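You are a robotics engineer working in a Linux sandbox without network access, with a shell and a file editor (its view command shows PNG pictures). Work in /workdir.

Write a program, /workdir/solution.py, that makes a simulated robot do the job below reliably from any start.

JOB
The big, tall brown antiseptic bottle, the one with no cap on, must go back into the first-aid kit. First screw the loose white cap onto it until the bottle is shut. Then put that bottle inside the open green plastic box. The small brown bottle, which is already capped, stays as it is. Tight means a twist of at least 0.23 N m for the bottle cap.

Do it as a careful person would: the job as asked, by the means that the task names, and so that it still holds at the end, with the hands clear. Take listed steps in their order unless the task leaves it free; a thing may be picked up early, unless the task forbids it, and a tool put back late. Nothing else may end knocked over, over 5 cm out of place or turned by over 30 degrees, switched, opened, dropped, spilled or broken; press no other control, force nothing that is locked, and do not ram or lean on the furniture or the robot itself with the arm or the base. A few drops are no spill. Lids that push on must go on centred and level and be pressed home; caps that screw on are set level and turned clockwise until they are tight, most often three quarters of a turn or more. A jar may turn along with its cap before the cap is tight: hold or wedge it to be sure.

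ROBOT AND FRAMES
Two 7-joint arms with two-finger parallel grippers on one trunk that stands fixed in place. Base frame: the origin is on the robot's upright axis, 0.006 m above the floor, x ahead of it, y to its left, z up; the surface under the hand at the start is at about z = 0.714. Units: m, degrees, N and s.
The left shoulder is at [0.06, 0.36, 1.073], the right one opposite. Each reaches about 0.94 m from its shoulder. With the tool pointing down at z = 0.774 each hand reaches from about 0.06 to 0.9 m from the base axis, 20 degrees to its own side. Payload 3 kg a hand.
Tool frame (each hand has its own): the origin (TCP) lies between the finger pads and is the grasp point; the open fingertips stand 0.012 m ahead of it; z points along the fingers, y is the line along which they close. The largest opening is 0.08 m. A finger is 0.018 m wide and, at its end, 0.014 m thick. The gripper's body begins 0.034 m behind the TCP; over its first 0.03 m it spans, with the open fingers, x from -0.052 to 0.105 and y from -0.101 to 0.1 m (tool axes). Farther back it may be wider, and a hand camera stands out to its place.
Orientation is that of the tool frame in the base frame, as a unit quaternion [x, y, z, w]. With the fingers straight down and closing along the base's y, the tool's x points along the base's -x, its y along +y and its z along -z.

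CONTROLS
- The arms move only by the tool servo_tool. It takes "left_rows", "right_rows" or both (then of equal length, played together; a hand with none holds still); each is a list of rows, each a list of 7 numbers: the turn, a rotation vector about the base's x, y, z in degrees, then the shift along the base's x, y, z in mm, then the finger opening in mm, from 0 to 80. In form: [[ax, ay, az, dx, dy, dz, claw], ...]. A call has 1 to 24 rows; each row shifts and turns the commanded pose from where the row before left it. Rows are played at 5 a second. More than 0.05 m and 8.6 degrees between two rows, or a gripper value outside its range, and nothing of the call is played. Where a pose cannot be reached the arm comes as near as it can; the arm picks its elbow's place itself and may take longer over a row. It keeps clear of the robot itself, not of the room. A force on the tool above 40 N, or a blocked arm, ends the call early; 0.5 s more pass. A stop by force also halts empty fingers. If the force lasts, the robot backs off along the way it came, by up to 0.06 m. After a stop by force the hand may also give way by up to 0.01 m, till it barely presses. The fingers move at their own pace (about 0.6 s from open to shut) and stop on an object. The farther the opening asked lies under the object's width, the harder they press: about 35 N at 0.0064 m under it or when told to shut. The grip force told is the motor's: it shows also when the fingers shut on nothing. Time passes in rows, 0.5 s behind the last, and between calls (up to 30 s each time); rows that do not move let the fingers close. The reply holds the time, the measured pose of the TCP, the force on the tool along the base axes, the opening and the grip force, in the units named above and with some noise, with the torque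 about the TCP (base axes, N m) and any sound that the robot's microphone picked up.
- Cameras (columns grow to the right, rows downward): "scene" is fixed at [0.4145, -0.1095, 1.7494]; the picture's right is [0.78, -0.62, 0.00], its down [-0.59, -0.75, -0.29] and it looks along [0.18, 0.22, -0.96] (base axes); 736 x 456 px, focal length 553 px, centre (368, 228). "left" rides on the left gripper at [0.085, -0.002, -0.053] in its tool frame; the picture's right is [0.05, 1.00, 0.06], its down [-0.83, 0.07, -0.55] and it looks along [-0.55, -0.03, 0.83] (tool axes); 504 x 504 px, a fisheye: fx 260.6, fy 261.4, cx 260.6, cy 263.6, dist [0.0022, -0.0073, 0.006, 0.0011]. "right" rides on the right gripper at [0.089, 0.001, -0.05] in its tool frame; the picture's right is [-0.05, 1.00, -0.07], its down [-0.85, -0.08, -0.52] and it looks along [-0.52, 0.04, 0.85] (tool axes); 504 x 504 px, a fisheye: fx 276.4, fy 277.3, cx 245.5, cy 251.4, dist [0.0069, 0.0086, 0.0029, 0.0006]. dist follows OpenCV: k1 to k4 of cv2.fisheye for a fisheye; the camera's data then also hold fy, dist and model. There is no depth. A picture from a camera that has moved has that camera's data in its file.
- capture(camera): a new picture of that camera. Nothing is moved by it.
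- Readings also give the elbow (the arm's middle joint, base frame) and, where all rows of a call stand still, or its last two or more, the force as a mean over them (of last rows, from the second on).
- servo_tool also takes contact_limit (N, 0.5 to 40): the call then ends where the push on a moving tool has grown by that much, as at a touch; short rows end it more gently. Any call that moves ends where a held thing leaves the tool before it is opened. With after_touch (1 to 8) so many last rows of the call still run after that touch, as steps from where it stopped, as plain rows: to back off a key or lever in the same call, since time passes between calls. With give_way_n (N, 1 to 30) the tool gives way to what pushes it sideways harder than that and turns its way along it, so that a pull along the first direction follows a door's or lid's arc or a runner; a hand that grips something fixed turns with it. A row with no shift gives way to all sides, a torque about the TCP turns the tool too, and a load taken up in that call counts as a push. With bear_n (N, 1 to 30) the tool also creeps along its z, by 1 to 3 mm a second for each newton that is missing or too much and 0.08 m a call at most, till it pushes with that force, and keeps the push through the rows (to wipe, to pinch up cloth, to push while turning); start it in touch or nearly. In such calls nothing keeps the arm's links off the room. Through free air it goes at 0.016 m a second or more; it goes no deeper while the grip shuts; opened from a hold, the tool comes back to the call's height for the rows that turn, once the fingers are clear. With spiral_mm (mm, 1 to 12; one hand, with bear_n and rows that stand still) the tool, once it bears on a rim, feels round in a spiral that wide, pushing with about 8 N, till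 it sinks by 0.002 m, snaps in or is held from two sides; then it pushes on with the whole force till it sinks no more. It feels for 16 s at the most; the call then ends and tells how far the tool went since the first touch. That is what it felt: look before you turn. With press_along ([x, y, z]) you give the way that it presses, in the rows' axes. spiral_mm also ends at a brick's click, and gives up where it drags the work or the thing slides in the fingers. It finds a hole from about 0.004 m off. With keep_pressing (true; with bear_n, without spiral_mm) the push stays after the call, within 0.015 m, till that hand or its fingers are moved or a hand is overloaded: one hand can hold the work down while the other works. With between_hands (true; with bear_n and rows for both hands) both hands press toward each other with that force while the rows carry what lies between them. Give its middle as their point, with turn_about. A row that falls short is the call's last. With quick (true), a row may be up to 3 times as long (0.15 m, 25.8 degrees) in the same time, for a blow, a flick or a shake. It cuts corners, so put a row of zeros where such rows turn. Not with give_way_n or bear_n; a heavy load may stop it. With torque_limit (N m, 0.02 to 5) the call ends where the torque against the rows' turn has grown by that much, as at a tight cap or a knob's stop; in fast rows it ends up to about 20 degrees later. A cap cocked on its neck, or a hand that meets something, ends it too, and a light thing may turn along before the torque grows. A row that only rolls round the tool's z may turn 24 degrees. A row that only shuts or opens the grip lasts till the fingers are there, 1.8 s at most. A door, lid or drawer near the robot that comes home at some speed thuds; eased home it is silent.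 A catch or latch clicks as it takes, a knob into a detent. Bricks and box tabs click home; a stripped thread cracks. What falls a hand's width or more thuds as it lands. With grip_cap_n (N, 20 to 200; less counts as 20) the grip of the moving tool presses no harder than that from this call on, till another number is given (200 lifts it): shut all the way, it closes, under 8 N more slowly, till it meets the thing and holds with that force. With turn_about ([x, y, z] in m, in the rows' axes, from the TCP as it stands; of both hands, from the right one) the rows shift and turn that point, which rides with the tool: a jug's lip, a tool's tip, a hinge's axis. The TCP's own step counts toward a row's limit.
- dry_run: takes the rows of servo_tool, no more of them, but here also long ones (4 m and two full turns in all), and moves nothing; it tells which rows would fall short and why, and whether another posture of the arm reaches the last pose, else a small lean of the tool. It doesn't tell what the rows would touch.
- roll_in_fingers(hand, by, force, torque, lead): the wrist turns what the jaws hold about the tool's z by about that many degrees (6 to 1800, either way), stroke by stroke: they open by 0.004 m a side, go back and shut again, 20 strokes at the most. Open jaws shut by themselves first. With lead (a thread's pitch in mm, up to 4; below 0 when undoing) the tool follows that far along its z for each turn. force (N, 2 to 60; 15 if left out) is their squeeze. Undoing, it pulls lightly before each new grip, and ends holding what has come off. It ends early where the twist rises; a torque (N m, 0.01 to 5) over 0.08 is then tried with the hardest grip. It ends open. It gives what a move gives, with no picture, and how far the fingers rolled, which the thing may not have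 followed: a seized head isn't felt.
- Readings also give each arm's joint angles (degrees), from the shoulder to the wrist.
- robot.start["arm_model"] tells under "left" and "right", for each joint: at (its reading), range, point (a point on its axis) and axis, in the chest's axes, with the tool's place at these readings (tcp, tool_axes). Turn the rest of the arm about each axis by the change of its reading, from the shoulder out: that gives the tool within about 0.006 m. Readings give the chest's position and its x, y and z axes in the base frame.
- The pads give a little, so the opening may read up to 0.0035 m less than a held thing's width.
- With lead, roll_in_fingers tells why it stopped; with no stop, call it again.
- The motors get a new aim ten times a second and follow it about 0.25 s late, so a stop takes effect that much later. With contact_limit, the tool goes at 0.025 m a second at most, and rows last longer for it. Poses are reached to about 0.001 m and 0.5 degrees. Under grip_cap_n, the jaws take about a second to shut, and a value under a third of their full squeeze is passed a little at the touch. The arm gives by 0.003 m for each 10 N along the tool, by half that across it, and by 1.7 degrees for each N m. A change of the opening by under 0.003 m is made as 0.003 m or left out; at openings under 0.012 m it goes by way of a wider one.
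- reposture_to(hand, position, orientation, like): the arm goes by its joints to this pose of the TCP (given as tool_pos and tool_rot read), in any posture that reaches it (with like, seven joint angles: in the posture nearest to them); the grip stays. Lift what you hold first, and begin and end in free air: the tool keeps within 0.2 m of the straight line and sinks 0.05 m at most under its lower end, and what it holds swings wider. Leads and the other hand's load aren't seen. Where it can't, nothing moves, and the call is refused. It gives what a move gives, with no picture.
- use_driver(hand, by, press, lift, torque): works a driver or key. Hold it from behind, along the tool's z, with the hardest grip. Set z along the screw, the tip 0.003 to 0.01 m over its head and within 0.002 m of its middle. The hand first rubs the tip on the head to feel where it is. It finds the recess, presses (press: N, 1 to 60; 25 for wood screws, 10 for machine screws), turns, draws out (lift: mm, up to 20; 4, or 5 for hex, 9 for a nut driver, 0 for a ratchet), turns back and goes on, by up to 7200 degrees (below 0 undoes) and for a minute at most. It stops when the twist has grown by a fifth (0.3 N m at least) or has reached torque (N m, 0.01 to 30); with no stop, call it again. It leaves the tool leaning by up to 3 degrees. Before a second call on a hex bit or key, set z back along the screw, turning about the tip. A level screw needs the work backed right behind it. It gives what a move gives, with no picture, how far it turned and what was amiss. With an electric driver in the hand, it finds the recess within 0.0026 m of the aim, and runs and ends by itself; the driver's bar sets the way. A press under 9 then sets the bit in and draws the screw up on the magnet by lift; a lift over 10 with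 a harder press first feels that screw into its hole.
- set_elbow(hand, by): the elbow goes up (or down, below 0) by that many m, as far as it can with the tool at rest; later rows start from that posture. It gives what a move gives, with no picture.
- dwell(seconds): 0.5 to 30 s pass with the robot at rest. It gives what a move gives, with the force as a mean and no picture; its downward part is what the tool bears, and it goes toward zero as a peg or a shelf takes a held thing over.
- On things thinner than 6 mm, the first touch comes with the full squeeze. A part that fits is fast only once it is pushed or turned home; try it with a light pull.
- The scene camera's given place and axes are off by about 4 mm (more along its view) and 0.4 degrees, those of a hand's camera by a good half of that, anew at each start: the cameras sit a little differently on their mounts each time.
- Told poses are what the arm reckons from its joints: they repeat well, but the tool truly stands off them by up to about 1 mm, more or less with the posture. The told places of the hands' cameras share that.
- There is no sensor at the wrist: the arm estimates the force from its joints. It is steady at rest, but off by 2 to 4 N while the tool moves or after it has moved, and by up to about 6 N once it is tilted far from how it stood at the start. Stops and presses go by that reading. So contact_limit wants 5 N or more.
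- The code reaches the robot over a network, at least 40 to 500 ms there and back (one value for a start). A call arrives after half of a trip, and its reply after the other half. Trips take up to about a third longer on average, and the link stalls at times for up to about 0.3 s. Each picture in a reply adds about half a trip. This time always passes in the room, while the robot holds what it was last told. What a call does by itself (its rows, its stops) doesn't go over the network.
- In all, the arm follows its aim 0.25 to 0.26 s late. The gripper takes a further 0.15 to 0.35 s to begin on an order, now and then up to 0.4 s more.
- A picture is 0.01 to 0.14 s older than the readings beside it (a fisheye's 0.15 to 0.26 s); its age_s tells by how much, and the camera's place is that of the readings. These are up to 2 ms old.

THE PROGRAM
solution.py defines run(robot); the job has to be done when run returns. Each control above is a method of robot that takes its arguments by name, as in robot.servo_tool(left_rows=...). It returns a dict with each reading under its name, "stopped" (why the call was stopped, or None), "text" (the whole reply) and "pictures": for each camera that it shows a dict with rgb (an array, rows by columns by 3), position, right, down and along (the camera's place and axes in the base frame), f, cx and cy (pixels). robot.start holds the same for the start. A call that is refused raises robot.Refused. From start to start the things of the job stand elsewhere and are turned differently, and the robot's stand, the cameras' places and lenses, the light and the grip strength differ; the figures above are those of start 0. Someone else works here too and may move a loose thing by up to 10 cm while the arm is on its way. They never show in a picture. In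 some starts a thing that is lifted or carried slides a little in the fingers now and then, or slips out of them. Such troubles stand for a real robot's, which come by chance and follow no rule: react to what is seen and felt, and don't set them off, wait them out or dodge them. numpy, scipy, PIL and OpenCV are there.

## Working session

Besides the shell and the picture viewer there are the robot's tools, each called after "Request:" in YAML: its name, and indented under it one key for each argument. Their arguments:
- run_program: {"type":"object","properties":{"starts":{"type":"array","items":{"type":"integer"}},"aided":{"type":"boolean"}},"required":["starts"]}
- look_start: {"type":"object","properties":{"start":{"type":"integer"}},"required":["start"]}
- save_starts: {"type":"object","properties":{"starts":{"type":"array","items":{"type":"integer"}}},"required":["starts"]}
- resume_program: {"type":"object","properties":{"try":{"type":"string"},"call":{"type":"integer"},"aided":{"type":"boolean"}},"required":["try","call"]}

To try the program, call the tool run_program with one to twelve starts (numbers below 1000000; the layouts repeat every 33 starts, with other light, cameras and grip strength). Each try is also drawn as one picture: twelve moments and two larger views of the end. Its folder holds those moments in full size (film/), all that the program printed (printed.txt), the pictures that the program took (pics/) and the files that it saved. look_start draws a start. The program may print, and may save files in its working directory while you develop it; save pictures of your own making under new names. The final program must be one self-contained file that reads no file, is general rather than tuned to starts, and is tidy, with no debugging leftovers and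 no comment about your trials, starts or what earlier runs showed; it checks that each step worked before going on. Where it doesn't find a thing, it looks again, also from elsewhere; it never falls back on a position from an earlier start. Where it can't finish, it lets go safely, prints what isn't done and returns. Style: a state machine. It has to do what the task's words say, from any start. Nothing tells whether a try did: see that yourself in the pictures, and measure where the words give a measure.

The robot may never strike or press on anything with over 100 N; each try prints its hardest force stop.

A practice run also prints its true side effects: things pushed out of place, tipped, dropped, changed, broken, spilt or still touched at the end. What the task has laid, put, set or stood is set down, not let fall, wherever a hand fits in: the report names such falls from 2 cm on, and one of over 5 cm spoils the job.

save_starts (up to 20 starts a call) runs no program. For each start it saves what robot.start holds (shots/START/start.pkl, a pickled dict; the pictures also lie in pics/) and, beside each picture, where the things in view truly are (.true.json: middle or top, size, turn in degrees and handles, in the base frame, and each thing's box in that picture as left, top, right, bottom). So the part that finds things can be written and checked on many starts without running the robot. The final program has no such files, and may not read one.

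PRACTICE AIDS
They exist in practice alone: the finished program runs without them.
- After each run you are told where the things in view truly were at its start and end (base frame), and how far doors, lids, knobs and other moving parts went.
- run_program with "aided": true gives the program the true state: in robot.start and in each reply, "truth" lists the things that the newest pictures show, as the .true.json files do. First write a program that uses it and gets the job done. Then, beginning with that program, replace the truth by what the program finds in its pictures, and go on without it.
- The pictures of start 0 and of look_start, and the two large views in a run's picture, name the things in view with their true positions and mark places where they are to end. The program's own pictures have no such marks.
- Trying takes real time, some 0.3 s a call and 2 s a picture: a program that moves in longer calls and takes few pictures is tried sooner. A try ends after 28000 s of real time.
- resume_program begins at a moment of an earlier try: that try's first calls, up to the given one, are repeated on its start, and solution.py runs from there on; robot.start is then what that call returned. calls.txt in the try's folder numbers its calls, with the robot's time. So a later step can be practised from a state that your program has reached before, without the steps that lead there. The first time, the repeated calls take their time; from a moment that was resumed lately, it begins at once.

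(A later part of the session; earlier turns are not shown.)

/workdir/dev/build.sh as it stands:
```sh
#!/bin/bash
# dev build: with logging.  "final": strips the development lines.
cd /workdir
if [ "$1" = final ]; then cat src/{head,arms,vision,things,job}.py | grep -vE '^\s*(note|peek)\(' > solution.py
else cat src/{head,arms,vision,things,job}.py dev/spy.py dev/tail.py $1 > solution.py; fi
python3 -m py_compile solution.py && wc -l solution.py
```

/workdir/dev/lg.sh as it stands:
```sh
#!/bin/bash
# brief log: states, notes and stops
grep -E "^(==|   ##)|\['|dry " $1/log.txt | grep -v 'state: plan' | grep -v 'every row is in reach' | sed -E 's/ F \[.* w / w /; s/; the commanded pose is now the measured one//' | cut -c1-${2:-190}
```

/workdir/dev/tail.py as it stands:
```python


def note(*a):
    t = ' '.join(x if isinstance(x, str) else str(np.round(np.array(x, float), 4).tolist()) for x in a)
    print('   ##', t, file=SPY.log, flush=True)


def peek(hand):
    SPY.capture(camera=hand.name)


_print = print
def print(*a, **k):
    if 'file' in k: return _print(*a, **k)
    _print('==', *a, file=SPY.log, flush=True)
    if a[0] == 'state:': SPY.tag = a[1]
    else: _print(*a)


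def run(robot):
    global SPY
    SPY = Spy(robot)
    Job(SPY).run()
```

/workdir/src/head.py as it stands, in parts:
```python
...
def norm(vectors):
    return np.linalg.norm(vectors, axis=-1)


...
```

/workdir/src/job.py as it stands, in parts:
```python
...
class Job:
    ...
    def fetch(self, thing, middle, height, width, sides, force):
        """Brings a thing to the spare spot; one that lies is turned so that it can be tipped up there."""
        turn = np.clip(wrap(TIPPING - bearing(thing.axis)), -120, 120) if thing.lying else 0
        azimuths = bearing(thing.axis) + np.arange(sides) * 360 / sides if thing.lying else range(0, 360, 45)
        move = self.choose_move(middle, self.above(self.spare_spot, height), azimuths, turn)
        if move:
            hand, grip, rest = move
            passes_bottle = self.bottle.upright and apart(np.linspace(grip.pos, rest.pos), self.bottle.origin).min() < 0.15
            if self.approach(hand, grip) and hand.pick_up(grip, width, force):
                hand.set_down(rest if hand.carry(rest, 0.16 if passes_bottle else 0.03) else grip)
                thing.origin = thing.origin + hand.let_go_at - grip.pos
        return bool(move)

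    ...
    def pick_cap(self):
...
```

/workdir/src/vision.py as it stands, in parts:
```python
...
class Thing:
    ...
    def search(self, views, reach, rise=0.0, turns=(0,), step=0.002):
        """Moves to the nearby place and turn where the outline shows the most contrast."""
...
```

Request:
resume_program:
  try: "019_start2010"
  call: 230

```text
start 2010: the program ran to its end; ended at 706 s after 231 calls; force stops 0; side effects: none; picture: runs/021_start2010/film.png
truly, at the start (base frame, m): antiseptic bottle middle [0.283, -0.009, 0.796], turned -52.0 degrees; first-aid box middle [0.77, 0.06, 0.767], turned -87.0 degrees; tablet strip middle [0.622, -0.084, 0.743], turned -135.0 degrees; tablet strip middle [0.62, 0.164, 0.732], turned 18.0 degrees; plaster pack middle [0.615, -0.076, 0.735], turned -135.0 degrees; bottle cap middle [0.51, 0.096, 0.74], turned -103.0 degrees; tape spool middle [0.709, 0.196, 0.743], turned -87.0 degrees; short tablet strip middle [0.705, 0.114, 0.748], turned 93.0 degrees; bottle cap middle [0.686, 0.099, 0.745], turned 3.0 degrees; eye drop carton middle [0.749, 0.192, 0.746], turned -89.0 degrees; cotton wool wad middle [0.729, 0.148, 0.738]; antiseptic bottle middle [0.688, 0.056, 0.745], turned 3.0 degrees; cut tablet strip middle [0.719, 0.087, 0.735], turned -87.0 degrees
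truly, at the end (base frame, m): antiseptic bottle middle [0.773, 0.095, 0.799], turned -177.0 degrees; first-aid box middle [0.77, 0.06, 0.767], turned -87.0 degrees; bottle cap middle [0.773, 0.095, 0.858], turned 172.0 degrees; tablet strip middle [0.62, 0.164, 0.732], turned 18.0 degrees; tape spool middle [0.709, 0.196, 0.743], turned -87.0 degrees; eye drop carton middle [0.749, 0.192, 0.746], turned -89.0 degrees; short tablet strip middle [0.705, 0.114, 0.748], turned 93.0 degrees; bottle cap middle [0.686, 0.099, 0.745], turned 3.0 degrees; cotton wool wad middle [0.729, 0.148, 0.738]
Done: the bottle is shut and in the box.
```

```bash
cd /workdir && dev/st.sh runs/021_*; dev/lg.sh runs/021_start2010 | grep -v study | tail -n +8
```

```text
2010: find_box find_bottle fetch_bottle find_bottle fetch_bottle find_bottle fetch_bottle find_bottle raise_bottle check_bottle S END
   ## bottle guess [0.612, -0.225, 0.7555] 6.5762 [0.0, 1.0, 0.0]
   ## fallen [0.6333, -0.2219, 0.745] [-0.2438, 0.9667, 0.0779] [0.1857, 0.1919, 0.1838, 0.2231, 0.1483, 0.1135, 0.1931, 0.1227]
   ## bottle guess [0.5314, -0.0925, 0.7445] 5.3323 [0.866, -0.5, 0.0]
   ## fallen [0.5367, -0.0791, 0.7494] [0.783, -0.621, -0.0344] [0.3652, 0.2805, 0.4913, 0.3875, 0.2804, 0.3774, 0.3708, 0.2969]
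== state: choose_spots
   ## spots [0.45, -0.1107, 0.7295] [0.45, -0.1107, 0.7295]
== state: fetch_bottle
== state: find_bottle
   ## bottle guess [0.612, -0.225, 0.7555] 6.4528 [0.0, 1.0, 0.0]
   ## fallen [0.6077, -0.2315, 0.7554] [0.0156, 0.9996, 0.0225] [0.1951, 0.2221, 0.1584, 0.2206, 0.1359, 0.1115, 0.1941, 0.128]
   ## bottle guess [0.5314, -0.0925, 0.7445] 5.462 [0.866, -0.5, 0.0]
   ## fallen [0.5367, -0.0793, 0.7493] [0.7844, -0.6193, -0.0334] [0.3763, 0.2496, 0.4883, 0.3667, 0.267, 0.3558, 0.3578, 0.2951]
== state: fetch_bottle
== state: find_bottle
   ## bottle guess [0.3551, 0.0121, 0.7445] 5.2078 [0.7071, 0.7071, 0.0]
   ## fallen [0.3524, 0.0142, 0.7463] [0.718, 0.6957, -0.0218] [0.4517, 0.2835, 0.6579, 0.2991, 0.4412, 0.3183, 0.5011, 0.2317]
== state: fetch_bottle
== state: find_bottle
   ## bottle guess [0.4111, 0.0641, 0.7445] 5.2672 [0.7071, 0.7071, 0.0]
   ## fallen [0.411, 0.0611, 0.7461] [0.7123, 0.7015, -0.0219] [0.518, 0.2574, 0.6795, 0.2752, 0.4383, 0.312, 0.4887, 0.2266]
== state: raise_bottle
== state: check_bottle
   ## bottle [0.3984, 0.049, 0.7279] -45.2741 [0.8654, 0.9792, 0.7019]
== state: stand_bottle
== state: check_bottle
   ## bottle [0.45, -0.11, 0.7273] -91.6325 [0.8019, 0.8846, 0.9583]
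== state: choose_berth
   ## box [0.7706, 0.0604, 0.7273] 3.3391 [0.9375] 1.0045
   ## berth [0.004, 0.0342, 0.003]
== state: pick_bottle
   ## carrying 40.0 0.0
== state: stow_bottle
   ## box [0.7707, 0.0601, 0.7273] 3.0126 [0.85] 1.0064
== state: check_stowed
== state: finish
== Done: the bottle is shut and in the box.
```

View /workdir/runs/021_start2010/film.png

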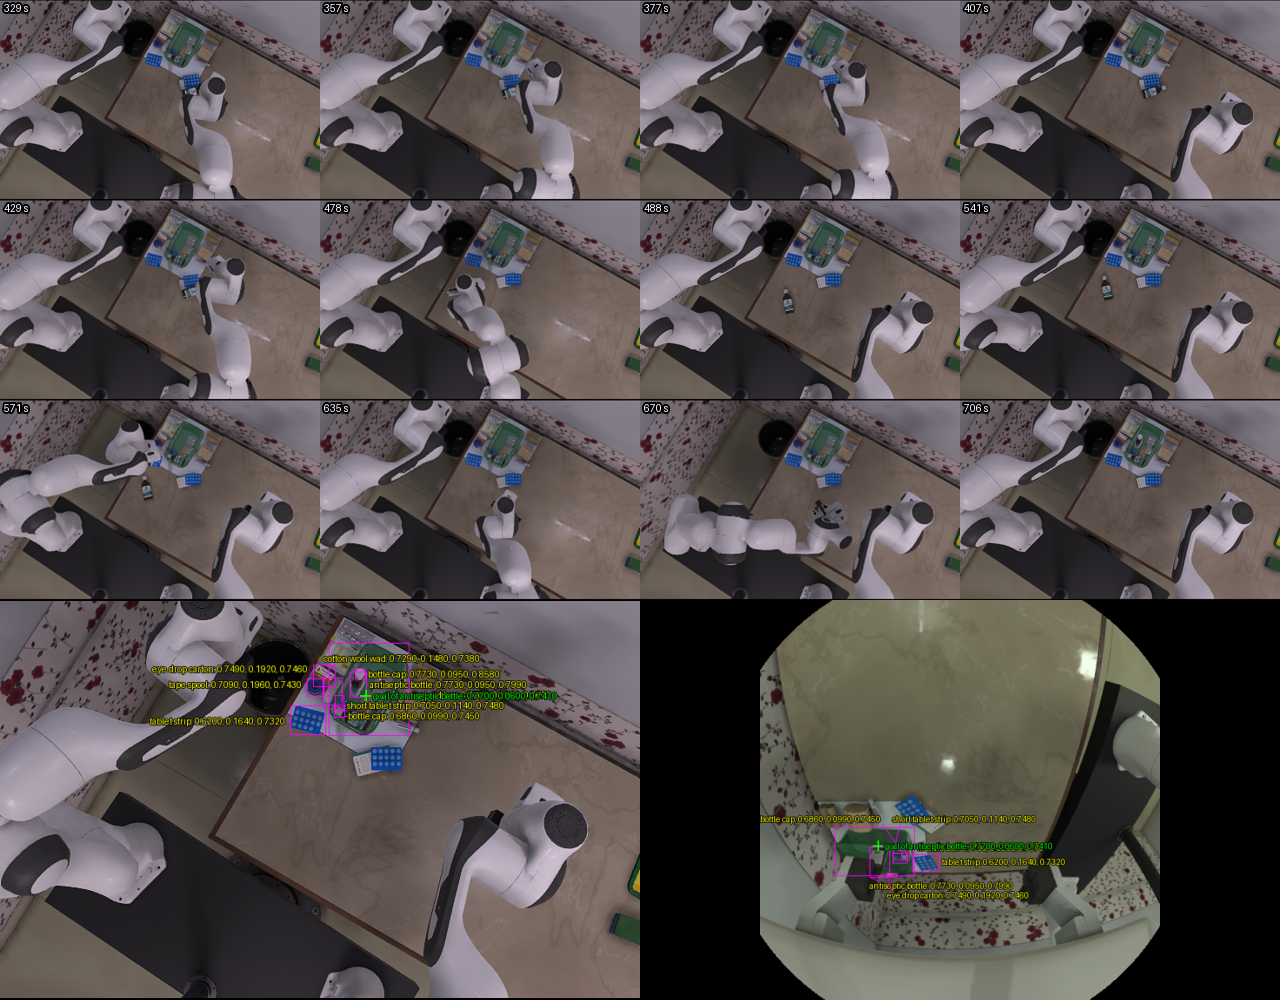

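```bash
cd /workdir && sed -i 's/0.16 if passes_bottle else 0.03/0.16 if passes_bottle else 0.055/' src/job.py && python3 - <<'E'
import glob,re,numpy as np
for r in sorted(glob.glob('runs/01[789]_*')):
    L=open(r+'/log.txt').read()
    g=lambda p:np.array(eval(re.search(p+r' (\[[^\]]*\])',L)[1]))[:2]
    pc=np.array(eval(re.search(r'state: pick_cap.*?## study (\[[^\]]*\])',L,re.S)[1]))[:2]
    print(r[-4:],*[int(1000*np.linalg.norm(x)) for x in (g('## cap guess')-g('## cap pose'),g('## bottle guess')-g('## bottle'),pc-g('## cap pose'))],end=' | ')
E
dev/build.sh
```

```text
2000 4 2 0 | 2001 1 0 0 | 2009 4 1 0 | 2002 3 5 0 | 2003 2 1 0 | 2004 3 2 0 | 2005 2 2 0 | 2006 0 8 0 | 2010 2 201 0 | 2006 1 9 0 | 2010 1 201 0 | 2012 2 7 0 | 2013 4 3 0 | 2014 2 0 0 | 2015 2 1 0 | 2016 0 3 0 | 2017 2 1 0 | 2018 1 1 0 | 2019 2 2 0 | 2020 1 0 0 | 2021 4 3 0 | 1225 solution.py
```

Request:
run_program:
  starts: [2022,2023,2024,2025,2026,2027,2028,2029,2030,2031,2032,2033]

```text
start 2022: the program ran to its end; ended at 354 s after 206 calls; force stops 0; side effects: none; picture: runs/022_start2022/film.png
truly, at the start (base frame, m): antiseptic bottle middle [0.384, -0.036, 0.785], turned -1.0 degrees; first-aid box middle [0.836, -0.025, 0.756], turned -95.0 degrees; bottle cap middle [0.586, 0.041, 0.73], turned -102.0 degrees; tablet strip middle [0.733, 0.101, 0.722], turned -1.0 degrees; tape spool middle [0.794, 0.119, 0.732], turned -95.0 degrees; bottle cap middle [0.758, 0.026, 0.735], turned -5.0 degrees; tablet strip middle [0.694, -0.149, 0.732], turned -63.0 degrees; short tablet strip middle [0.779, 0.038, 0.737], turned 85.0 degrees; plaster pack middle [0.685, -0.153, 0.725], turned -63.0 degrees; eye drop carton middle [0.833, 0.109, 0.734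], turned -97.0 degrees; cotton wool wad middle [0.804, 0.061, 0.728]; antiseptic bottle middle [0.754, -0.017, 0.735], turned -5.0 degrees; cut tablet strip middle [0.789, 0.009, 0.725], turned -95.0 degrees; tube cap middle [0.801, -0.193, 0.73], turned 1.0 degrees; ointment tube middle [0.8, -0.155, 0.725], turned 1.0 degrees
truly, at the end (base frame, m): antiseptic bottle middle [0.845, 0.009, 0.788], turned 173.0 degrees; first-aid box middle [0.836, -0.025, 0.756], turned -95.0 degrees
The cap took a twist of 0.39 N m.
Done: the bottle is shut and in the box.

start 2023: the program ran to its end; ended at 379 s after 260 calls; force stops 0; side effects: none; picture: runs/022_start2023/film.png
truly, at the start (base frame, m): antiseptic bottle middle [0.457, -0.269, 0.794], turned -124.0 degrees; first-aid box middle [0.825, 0.01, 0.765], turned -95.0 degrees; tablet strip middle [0.721, 0.136, 0.731], turned -1.0 degrees; tape spool middle [0.783, 0.153, 0.741], turned -95.0 degrees; short tablet strip middle [0.768, 0.073, 0.747], turned 85.0 degrees; bottle cap middle [0.747, 0.06, 0.744], turned -4.0 degrees; eye drop carton middle [0.822, 0.144, 0.742], turned -97.0 degrees; bottle cap middle [0.554, 0.079, 0.739], turned -138.0 degrees; cotton wool wad middle [0.794, 0.101, 0.738]; antiseptic bottle middle [0.743, 0.017, 0.744], turned -4.0 degrees; cut tablet strip middle [0.778, 0.044, 0.734], turned -94.0 degrees; plaster pack middle [0.688, -0.148, 0.734], turned -42.0 degrees; tablet strip middle [0.695, -0.141, 0.742], turned -41.0 degrees; cotton bud pouch middle [0.896, 0.131, 0.736]; vitamin strip middle [0.801, -0.002, 0.734], turned -94.0 degrees; empty foil wrapper middle [0.825, -0.021, 0.737], its own corners [[0.794, -0.012, 0.737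], [0.8, -0.042, 0.738], [0.857, -0.03, 0.737], [0.85, 0.0, 0.736]], 100% lying open
truly, at the end (base frame, m): antiseptic bottle middle [0.832, 0.044, 0.797], turned 175.0 degrees; first-aid box middle [0.825, 0.01, 0.765], turned -95.0 degrees
The cap took a twist of 0.46 N m.
Done: the bottle is shut and in the box.

start 2024: the program ran to its end; ended at 345 s after 258 calls; force stops 0; side effects: none; picture: runs/022_start2024/film.png
truly, at the start (base frame, m): antiseptic bottle middle [0.372, -0.224, 0.781], turned 17.0 degrees; first-aid box middle [0.775, 0.074, 0.752], turned -89.0 degrees; bottle cap middle [0.512, 0.128, 0.726], turned -93.0 degrees; tablet strip middle [0.661, 0.19, 0.718], turned 4.0 degrees; bottle cap middle [0.693, 0.117, 0.731], turned 1.0 degrees; short tablet strip middle [0.713, 0.131, 0.734], turned 90.0 degrees; tape spool middle [0.721, 0.213, 0.728], turned -90.0 degrees; antiseptic bottle middle [0.693, 0.074, 0.731], turned 1.0 degrees; cotton wool wad middle [0.737, 0.159, 0.724]; cut tablet strip middle [0.726, 0.103, 0.721], turned -89.0 degrees; eye drop carton middle [0.76, 0.207, 0.731], turned -92.0 degrees; vitamin strip middle [0.753, 0.06, 0.721], turned -89.0 degrees; tablet strip middle [0.649, -0.064, 0.728], turned -125.0 degrees; tube cap middle [0.756, -0.098, 0.726], turned 6.0 degrees; plaster pack middle [0.641, -0.057, 0.721], turned -126.0 degrees; medicine spoon middle [0.745, 0.022, 0.722], turned -88.0 degrees
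truly, at the end (base frame, m): antiseptic bottle middle [0.781, 0.108, 0.784], turned -1.0 degrees; first-aid box middle [0.775, 0.074, 0.752], turned -90.0 degrees; bottle cap middle [0.781, 0.108, 0.843], turned 176.0 degrees; tablet strip middle [0.661, 0.19, 0.718], turned 4.0 degrees; tape spool middle [0.721, 0.213, 0.728], turned -90.0 degrees; eye drop carton middle [0.76, 0.207, 0.731], turned -92.0 degrees; short tablet strip middle [0.713, 0.131, 0.734], turned 90.0 degrees; bottle cap middle [0.693, 0.117, 0.731], turned 1.0 degrees
The cap took a twist of 0.35 N m.
Done: the bottle is shut and in the box.

start 2025: the program ran to its end; ended at 312 s after 207 calls; force stops 0; side effects: none; picture: runs/022_start2025/film.png
truly, at the start (base frame, m): antiseptic bottle middle [0.411, -0.164, 0.785], turned 131.0 degrees; first-aid box middle [0.835, 0.087, 0.756], turned -87.0 degrees; bottle cap middle [0.751, 0.127, 0.734], turned 3.0 degrees; tablet strip middle [0.717, 0.199, 0.721], turned 6.0 degrees; short tablet strip middle [0.771, 0.142, 0.737], turned 92.0 degrees; bottle cap middle [0.555, 0.115, 0.729], turned -42.0 degrees; tape spool middle [0.776, 0.224, 0.731], turned -88.0 degrees; antiseptic bottle middle [0.753, 0.084, 0.734], turned 3.0 degrees; cotton wool wad middle [0.794, 0.174, 0.728]; cut tablet strip middle [0.784, 0.115, 0.724], turned -87.0 degrees; eye drop carton middle [0.816, 0.219, 0.733], turned -90.0 degrees; vitamin strip middle [0.813, 0.073, 0.725], turned -87.0 degrees; tablet strip middle [0.708, -0.037, 0.731], turned -107.0 degrees; medicine spoon middle [0.807, 0.034, 0.725], turned -86.0 degrees; empty foil wrapper middle [0.84, 0.056, 0.728], its own corners [[0.807, 0.061, 0.728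], [0.817, 0.032, 0.728], [0.872, 0.051, 0.727], [0.862, 0.08, 0.727]], 100% lying open; plaster pack middle [0.699, -0.033, 0.724], turned -107.0 degrees
truly, at the end (base frame, m): antiseptic bottle middle [0.838, 0.121, 0.788], turned 1.0 degrees; first-aid box middle [0.835, 0.087, 0.756], turned -87.0 degrees; bottle cap middle [0.838, 0.121, 0.847], turned -125.0 degrees; tablet strip middle [0.717, 0.199, 0.721], turned 6.0 degrees
The cap took a twist of 0.44 N m.
Done: the bottle is shut and in the box.

start 2026: the program ran to its end; ended at 616 s after 408 calls; force stops 0; side effects: none; picture: runs/022_start2026/film.png
truly, at the start (base frame, m): antiseptic bottle middle [0.533, -0.229, 0.795], turned -157.0 degrees; first-aid box middle [0.842, 0.02, 0.766], turned -93.0 degrees; bottle cap middle [0.569, 0.066, 0.739], turned -65.0 degrees; tablet strip middle [0.728, 0.148, 0.731], turned 3.0 degrees; tape spool middle [0.795, 0.162, 0.742], turned -93.0 degrees; bottle cap middle [0.762, 0.068, 0.744], turned -2.0 degrees; short tablet strip middle [0.783, 0.081, 0.746], turned 87.0 degrees; cotton wool wad middle [0.809, 0.11, 0.737]; eye drop carton middle [0.834, 0.154, 0.744], turned -95.0 degrees; antiseptic bottle middle [0.76, 0.025, 0.744], turned -2.0 degrees; plaster pack middle [0.691, -0.101, 0.734], turned -91.0 degrees; tablet strip middle [0.702, -0.102, 0.742], turned -91.0 degrees; cut tablet strip middle [0.794, 0.052, 0.734], turned -92.0 degrees
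truly, at the end (base frame, m): antiseptic bottle middle [0.85, 0.053, 0.798], turned 178.0 degrees; first-aid box middle [0.842, 0.02, 0.766], turned -93.0 degrees; tablet strip middle [0.728, 0.148, 0.731], turned 3.0 degrees
The cap took a twist of 0.47 N m.
Done: the bottle is shut and in the box.

start 2027: the program ran to its end; ended at 394 s after 285 calls; force stops 0; side effects: none; picture: runs/022_start2027/film.png
truly, at the start (base frame, m): antiseptic bottle middle [0.489, 0.083, 0.787], turned 76.0 degrees; first-aid box middle [0.833, -0.032, 0.758], turned -94.0 degrees; tablet strip middle [0.716, -0.164, 0.734], turned -108.0 degrees; plaster pack middle [0.706, -0.16, 0.726], turned -108.0 degrees; tablet strip middle [0.728, 0.092, 0.724], turned 0.0 degrees; tape spool middle [0.789, 0.111, 0.735], turned -94.0 degrees; tube cap middle [0.801, -0.202, 0.732], turned 2.0 degrees; ointment tube middle [0.8, -0.163, 0.727], turned 2.0 degrees; bottle cap middle [0.567, 0.037, 0.732], turned -36.0 degrees; antiseptic bottle middle [0.751, -0.026, 0.737], turned -4.0 degrees; crepe bandage middle [0.852, -0.157, 0.743]; eye drop carton middle [0.828, 0.102, 0.736], turned -96.0 degrees; medicine spoon middle [0.799, -0.082, 0.728], turned -92.0 degrees; short tablet strip middle [0.775, 0.03, 0.739], turned 86.0 degrees; cotton wool wad middle [0.804, 0.06, 0.731]; bottle cap middle [0.754, 0.017, 0.736], turned -4.0 degrees
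truly, at the end (base frame, m): antiseptic bottle middle [0.839, 0.002, 0.79], turned -6.0 degrees; first-aid box middle [0.833, -0.032, 0.758], turned -94.0 degrees
The cap took a twist of 0.35 N m.
Done: the bottle is shut and in the box.

start 2028: the program ran to its end; ended at 350 s after 232 calls; force stops 0; side effects: none; picture: runs/022_start2028/film.png
truly, at the start (base frame, m): antiseptic bottle middle [0.644, -0.067, 0.778], turned 105.0 degrees; first-aid box middle [0.803, -0.052, 0.749], turned -95.0 degrees; tablet strip middle [0.698, -0.2, 0.725], turned -89.0 degrees; plaster pack middle [0.688, -0.2, 0.717], turned -89.0 degrees; tube cap middle [0.768, -0.22, 0.723], turned 1.0 degrees; ointment tube middle [0.768, -0.182, 0.718], turned 1.0 degrees; crepe bandage middle [0.82, -0.177, 0.734]; medicine spoon middle [0.769, -0.101, 0.719], turned -93.0 degrees; antiseptic bottle middle [0.722, -0.044, 0.728], turned -5.0 degrees; empty foil wrapper middle [0.804, -0.083, 0.721], its own corners [[0.772, -0.073, 0.721], [0.778, -0.104, 0.722], [0.835, -0.092, 0.72], [0.829, -0.062, 0.72]], 100% lying open; vitamin strip middle [0.78, -0.063, 0.718], turned -94.0 degrees; bottle cap middle [0.549, 0.024, 0.723], turned -148.0 degrees; tablet strip middle [0.7, 0.074, 0.715], turned -1.0 degrees; bandage roll middle [0.909, -0.18, 0.724]; bottle cap middle [0.725, -0.001, 0.727], turned -5.0 degrees; cut tablet strip middle [0.756, -0.018, 0.718], turned -95.0 degrees
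truly, at the end (base frame, m): antiseptic bottle middle [0.81, -0.017, 0.781], turned -7.0 degrees; first-aid box middle [0.803, -0.052, 0.749], turned -95.0 degrees; tablet strip middle [0.698, -0.2, 0.725], turned -89.0 degrees
The cap took a twist of 0.38 N m.
Done: the bottle is shut and in the box.

start 2029: the program ran to its end; ended at 543 s after 306 calls; force stops 0; side effects: none; picture: runs/022_start2029/film.png
truly, at the start (base frame, m): antiseptic bottle middle [0.426, -0.231, 0.777], turned -33.0 degrees; first-aid box middle [0.815, 0.018, 0.748], turned -92.0 degrees; bottle cap middle [0.564, 0.072, 0.722], turned -41.0 degrees; tablet strip middle [0.698, -0.121, 0.725], turned -99.0 degrees; plaster pack middle [0.687, -0.118, 0.717], turned -99.0 degrees; tube cap middle [0.788, -0.153, 0.722], turned 3.0 degrees; ointment tube middle [0.786, -0.114, 0.717], turned 3.0 degrees; crepe bandage middle [0.838, -0.107, 0.733]
truly, at the end (base frame, m): antiseptic bottle middle [0.822, 0.052, 0.78], turned 177.0 degrees; first-aid box middle [0.815, 0.018, 0.748], turned -92.0 degrees
The cap took a twist of 0.36 N m.
Done: the bottle is shut and in the box.

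start 2030: the program ran to its end; ended at 280 s after 197 calls; force stops 0; side effects: none; picture: runs/022_start2030/film.png
truly, at the start (base frame, m): antiseptic bottle middle [0.631, 0.104, 0.793], turned 171.0 degrees; first-aid box middle [0.862, 0.118, 0.764], turned -88.0 degrees; tablet strip middle [0.773, -0.034, 0.74], turned -82.0 degrees; plaster pack middle [0.762, -0.034, 0.732], turned -82.0 degrees; tube cap middle [0.847, -0.052, 0.737], turned 8.0 degrees; ointment tube middle [0.842, -0.016, 0.732], turned 8.0 degrees; bottle cap middle [0.599, 0.157, 0.737], turned -104.0 degrees
truly, at the end (base frame, m): antiseptic bottle middle [0.867, 0.153, 0.796], turned -1.0 degrees; first-aid box middle [0.862, 0.118, 0.764], turned -88.0 degrees; bottle cap middle [0.867, 0.153, 0.855], turned 166.0 degrees; tablet strip middle [0.745, 0.231, 0.73], turned 6.0 degrees
The cap took a twist of 0.39 N m.
Done: the bottle is shut and in the box.

start 2031: the program ran to its end; ended at 305 s after 203 calls; force stops 0; side effects: none; picture: runs/022_start2031/film.png
truly, at the start (base frame, m): antiseptic bottle middle [0.615, -0.032, 0.791], turned 157.0 degrees; first-aid box middle [0.857, -0.028, 0.762], turned -92.0 degrees; tablet strip middle [0.714, -0.168, 0.738], turned -100.0 degrees; plaster pack middle [0.704, -0.166, 0.731], turned -100.0 degrees; bottle cap middle [0.588, 0.036, 0.736], turned -133.0 degrees; tube cap middle [0.829, -0.198, 0.736], turned 3.0 degrees; ointment tube middle [0.827, -0.16, 0.731], turned 3.0 degrees; antiseptic bottle middle [0.775, -0.024, 0.741], turned -2.0 degrees; tablet strip middle [0.748, 0.094, 0.728], turned 1.0 degrees; medicine spoon middle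 [0.824, -0.079, 0.732], turned -91.0 degrees; crepe bandage middle [0.879, -0.152, 0.747]; tape spool middle [0.809, 0.114, 0.739], turned -93.0 degrees; bottle cap middle [0.777, 0.019, 0.741], turned -2.0 degrees; vitamin strip middle [0.834, -0.04, 0.731], turned -92.0 degrees
truly, at the end (base frame, m): antiseptic bottle middle [0.865, 0.007, 0.794], turned -5.0 degrees; first-aid box middle [0.857, -0.028, 0.762], turned -92.0 degrees
The cap took a twist of 0.50 N m.
Done: the bottle is shut and in the box.

start 2032: the program ran to its end; ended at 349 s after 211 calls; force stops 0; side effects: none; picture: runs/022_start2032/film.png
truly, at the start (base frame, m): antiseptic bottle middle [0.529, 0.14, 0.781], turned -111.0 degrees; first-aid box middle [0.82, 0.063, 0.752], turned -86.0 degrees; bottle cap middle [0.546, 0.076, 0.725], turned -52.0 degrees; tablet strip middle [0.72, -0.082, 0.728], turned -121.0 degrees; plaster pack middle [0.711, -0.076, 0.72], turned -121.0 degrees; tablet strip middle [0.698, 0.171, 0.718], turned 8.0 degrees; tape spool middle [0.756, 0.198, 0.728], turned -86.0 degrees; tube cap middle [0.813, -0.108, 0.725], turned 10.0 degrees; antiseptic bottle middle [0.739, 0.058, 0.73], turned 4.0 degrees; bottle cap middle [0.735, 0.101, 0.73], turned 4.0 degrees; ointment tube middle [0.806, -0.071, 0.72], turned 10.0 degrees; short tablet strip middle [0.755, 0.117, 0.733], turned 94.0 degrees
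truly, at the end (base frame, m): antiseptic bottle middle [0.825, 0.099, 0.784], turned -178.0 degrees; first-aid box middle [0.82, 0.063, 0.752], turned -86.0 degrees; bottle cap middle [0.825, 0.099, 0.843], turned -141.0 degrees; tablet strip middle [0.698, 0.171, 0.718], turned 8.0 degrees; tape spool middle [0.756, 0.198, 0.728], turned -86.0 degrees
The cap took a twist of 0.50 N m.
Done: the bottle is shut and in the box.

start 2033: the program ran to its end; ended at 295 s after 210 calls; force stops 0; side effects: none; picture: runs/022_start2033/film.png
truly, at the start (base frame, m): antiseptic bottle middle [0.372, 0.102, 0.795], turned 57.0 degrees; first-aid box middle [0.785, 0.086, 0.766], turned -86.0 degrees; bottle cap middle [0.514, 0.119, 0.739], turned -40.0 degrees; tablet strip middle [0.664, 0.194, 0.732], turned 8.0 degrees; tape spool middle [0.722, 0.221, 0.743], turned -86.0 degrees; tablet strip middle [0.707, -0.066, 0.742], turned -81.0 degrees; plaster pack middle [0.697, -0.066, 0.734], turned -81.0 degrees; eye drop carton middle [0.762, 0.217, 0.743], turned -88.0 degrees
truly, at the end (base frame, m): antiseptic bottle middle [0.789, 0.121, 0.798], turned 2.0 degrees; first-aid box middle [0.785, 0.086, 0.766], turned -86.0 degrees; bottle cap middle [0.789, 0.121, 0.857], turned -132.0 degrees; tablet strip middle [0.664, 0.194, 0.732], turned 8.0 degrees; tape spool middle [0.722, 0.221, 0.743], turned -86.0 degrees; eye drop carton middle [0.762, 0.217, 0.743], turned -88.0 degrees; short tablet strip middle [0.72, 0.139, 0.747], turned 93.0 degrees; bottle cap middle [0.701, 0.124, 0.744], turned 4.0 degrees; cotton wool wad middle [0.741, 0.166, 0.738]
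The cap took a twist of 0.31 N m.
Done: the bottle is shut and in the box.
```

```bash
cd /workdir; dev/st.sh runs/022_*; cp -r src dev/src_v2
```

```text
2022: F S H seat_cap (z13 s1) check_seat (7.7) screw_cap [15,0,3,4,2,39] check_shut (4.0) choose_berth pick_bottle REACH stow_bottle check_stowed finish
2023: F S H seat_cap DROP check_cap H seat_cap (z12 s-2) check_seat (7.5) screw_cap [5,1,8,2,2,46] check_shut (3.6) END
2024: F stand_bottle DROP check_bottle stand_bottle DROP check_bottle S H seat_cap (z12 s0) check_seat (7.5) screw_cap [2,6,6,1,0,35,30] check_shut (3.5) END
2025: F S H seat_cap (z12 s0) check_seat (8.1) screw_cap [1,2,-3,-2,0,44] check_shut (4.6) END
2026: F S H seat_cap DROP check_cap clear_cap tip_cap check_cap clear_cap tip_cap check_cap H seat_cap DROP check_cap clear_cap fetch_cap check_cap clear_cap tip_cap check_cap H seat_cap (z-1 s0) check_seat (8.2) screw_cap [0,3,5,4,0,47] check_shut (3.9) END
2027: F clear_cap S clear_cap fetch_cap check_cap S H seat_cap (z-2 s-1) check_seat (7.8) screw_cap [0,-1,2,1,3,34,34] check_shut (3.8) choose_berth find_box find_box END
2028: F S S H seat_cap (z-1 s0) check_seat (7.5) screw_cap [2,1,2,2,0,30,38] check_shut (3.6) choose_berth pick_bottle REACH stow_bottle check_stowed finish
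2029: F S H seat_cap DROP check_cap clear_cap fetch_cap check_cap clear_cap tip_cap check_cap H seat_cap (z-1 s1) check_seat (8.1) screw_cap [1,-7,-2,0,1,30,36] check_shut (4.0) END
2030: F S H seat_cap (z-1 s0) check_seat (7.2) screw_cap [1,4,8,5,-3,39] check_shut (3.4) END
2031: F S H seat_cap (z-1 s0) check_seat (8.1) screw_cap [4,0,2,0,5,32,50] check_shut (4.3) choose_berth pick_bottle REACH stow_bottle check_stowed finish
2032: F S H seat_cap (z-1 s-0) check_seat (7.8) screw_cap [3,0,2,6,4,32,27,50] check_shut (3.9) END
2033: F S H seat_cap (z1 s0) check_seat (7.4) screw_cap [4,7,6,10,0,31,26,26,31] check_shut (4.2) END
```

```bash
cd /workdir && dev/lg.sh runs/022_start2027 | grep -vE 'stroke|pads' | cut -c1-150; dev/lg.sh runs/022_start2028 | grep -E '## bottle|spots'; for s in 2022 2028 2031; do awk '/state: pick_bottle/{f=1} f' runs/022_start$s/log.txt | grep -m1 -B4 "approached" | sed -E 's/ F \[.* w / w /' | cut -c1-330; done; grep -h -A0 "## seat\|## spiral" runs/022_start202[2-5]/log.txt
```

```text
== state: prepare
== state: find_box
   ## box [0.8347, -0.0564, 0.7179] 16.9963 5.6531 [0.4302, 0.2756, 0.4224]
   ## box [0.7777, 0.1819, 0.7193] 70.2187 2.0863 [0.1207, 0.125, 0.5]
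== state: find_table
== state: find_cap
   ## cap guess [0.564, 0.032, 0.7375]
   ## cap pose [0.5659, 0.0363, 0.7323] [0.0, 0.0, 1.0] [0.95, 0.85, 1.0] -0.0898 [0.7278, 0.7278, 0.9333, 0.9333]
== state: find_bottle
   ## bottle guess [0.488, 0.084, 0.717] 4.8412 [0.0, 0.0, 1.0]
   ## study [0.4889, 0.0832, 0.8526] 0.9717 [1.0, 1.0, 0.9583]
   ## bottle [0.4889, 0.0832, 0.7211] 77.0744 [0.8113, 0.8558, 0.9167]
== state: choose_spots
   ## spots [0.45, -0.08, 0.7211] [0.45, -0.08, 0.7211]
== state: clear_cap
== state: stand_bottle
== state: check_bottle
   ## study [0.4494, -0.14, 0.8522] 0.9891 [1.0, 1.0, 1.0]
   ## bottle [0.4494, -0.14, 0.7207] 89.4252 [0.9135, 0.9434, 1.0]
== state: clear_cap
== state: fetch_cap
== state: check_cap
   ## cap pose [0.4496, 0.1307, 0.7328] [0.0, 0.0, 1.0] [1.0, 1.0, 0.9167] -0.0948 [0.8, 0.8, 0.9722, 0.9722]
== state: stand_bottle
== state: check_bottle
   ## study [0.4502, -0.0801, 0.8525] 0.9721 [1.0, 1.0, 1.0]
   ## bottle [0.4502, -0.0801, 0.721] 89.2514 [0.8396, 0.9038, 1.0]
== state: hold_bottle
== state: measure_mouth
   ## study [0.4504, -0.0798, 0.8528] 0.9583 [1.0, 1.0, 1.0]
== state: pick_cap
   ## study [0.4498, 0.1301, 0.7414] 1.0191 [1.0, 1.0, 1.0]
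== state: seat_cap
   ## seat [0.2954, 0.5283, -1.52] [0.8, 0.7, -1.4] -1.0
== state: check_seat
   ## study [0.4501, -0.08, 0.8606] 1.0177 [1.0, 0.9167, 1.0]
   ## on neck [-0.2659, -0.1196, 7.7563]
== state: screw_cap
== The cap took a twist of 0.35 N m.
== state: check_shut
   ## study [0.45, -0.0804, 0.8566] 1.0167 [1.0, 0.9583, 0.9792]
   ## shut [-0.3575, -0.5728, 3.7874]
== state: choose_berth
   ## box [0.8136, 0.1479, 0.721] 86.6701 [0.213] 1.0035
== state: find_box
   ## box [0.8341, -0.0561, 0.7184] 16.7952 5.5295 [0.3953, 0.36, 0.4483]
   ## box [0.6864, 0.2286, 0.7195] -3.1879 1.6483 [0.0862, 0.0649, 0.36]
== state: find_box
   ## box [0.8307, -0.0334, 0.7164] -4.1057 4.7914 [0.5923, 0.7923, 0.87]
== state: choose_berth
   ## box [0.8331, -0.0306, 0.721] -3.7 [0.875] 0.9969
   ## berth [0.004, 0.0339, 0.003]
== state: pick_bottle
   ## carrying 40.0 0.0
== state: stow_bottle
   ## box [0.8335, -0.0318, 0.721] -3.7426 [0.8333] 0.9975
== state: check_stowed
== state: finish
== Done: the bottle is shut and in the box.
   ## bottle guess [0.641, -0.069, 0.711] 3.783 [0.0, 0.0, 1.0]
   ## bottle [0.6433, -0.0676, 0.7117] 117.5267 [0.5849, 0.9167, 0.7264]
== state: choose_spots
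   ## spots [0.45, -0.2, 0.7117] [0.45, -0.2, 0.7117]
   ## bottle [0.4509, -0.2, 0.7119] 77.5514 [0.8269, 0.9245, 1.0]
   ## bottle [0.4503, -0.2001, 0.7122] 90.1618 [0.8558, 0.8868, 1.0]
== state: pick_bottle
181 dry ['left_rows'] every row is in reach
   ## carrying 40.0 0.0
182 302.0 servo l {} [0.7554, 0.0451, 0.9486] w 0.0797 0.2 q [-3, 39, 26, 98, -57, 8, -139] 
183 306.1 servo l {} [0.4404, -0.2359, 0.95] w 0.0797 0.0 q [63, 69, 10, 27, -38, 112, -47] ['left hand out of reach, approached as far as the arm can: row 14 (row 14: the arm is stretched; short by 0.011 m and 2.0 degrees)']
== state: pick_bottle
207 dry ['left_rows'] every row is in reach
   ## carrying 40.0 0.0
208 303.1 servo l {} [0.7297, 0.0277, 0.9415] w 0.0795 0.0 q [6, 35, 17, 103, -49, 3, -144] 
209 306.6 servo l {} [0.4335, -0.2438, 0.9419] w 0.0795 0.0 q [68, 67, -5, 32, -24, 107, -49] ['left hand out of reach, approached as far as the arm can: row 13 (row 13: the arm is stretched; short by 0.004 m and 1.0 degrees)']
== state: pick_bottle
178 dry ['left_rows'] every row is in reach
   ## carrying 40.0 0.0
179 258.5 servo l {} [0.7809, 0.0277, 0.9564] w 0.0796 0.1 q [3, 41, 21, 93, -41, 9, -153] 
180 261.9 servo l {} [0.4405, -0.2409, 0.9557] w 0.0796 0.0 q [68, 67, -5, 30, -24, 109, -50] ['left hand out of reach, approached as far as the arm can: row 13 (row 13: the arm is stretched; short by 0.012 m and 2.0 degrees)']
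   ## seat [0.3966, -0.1622, 12.691] [-0.5, 1.4, -1.3] 1.0
--
   ## spiral [1.1966, 0.9378, -1.009] [0.7, -0.2, -0.3]
--
   ## seat [0.3164, -0.4323, 12.3701] [-0.3, -0.8, -0.2] -2.0
--
   ## spiral [0.7164, -0.6323, -0.4299] [-1.9, -0.4, 1.3]
--
   ## seat [0.1321, 0.5062, 12.2692] [-0.7, -0.3, 1.7] 0.0
--
   ## spiral [0.4321, -0.6938, -0.5308] [-1.3, -0.6, 1.3]
--
   ## seat [0.1711, 0.7706, 12.4831] [-0.1, 0.4, 1.6] 0.0
--
   ## spiral [-0.9289, 1.8706, -1.1169] [2.6, -2.6, 9.6]
```

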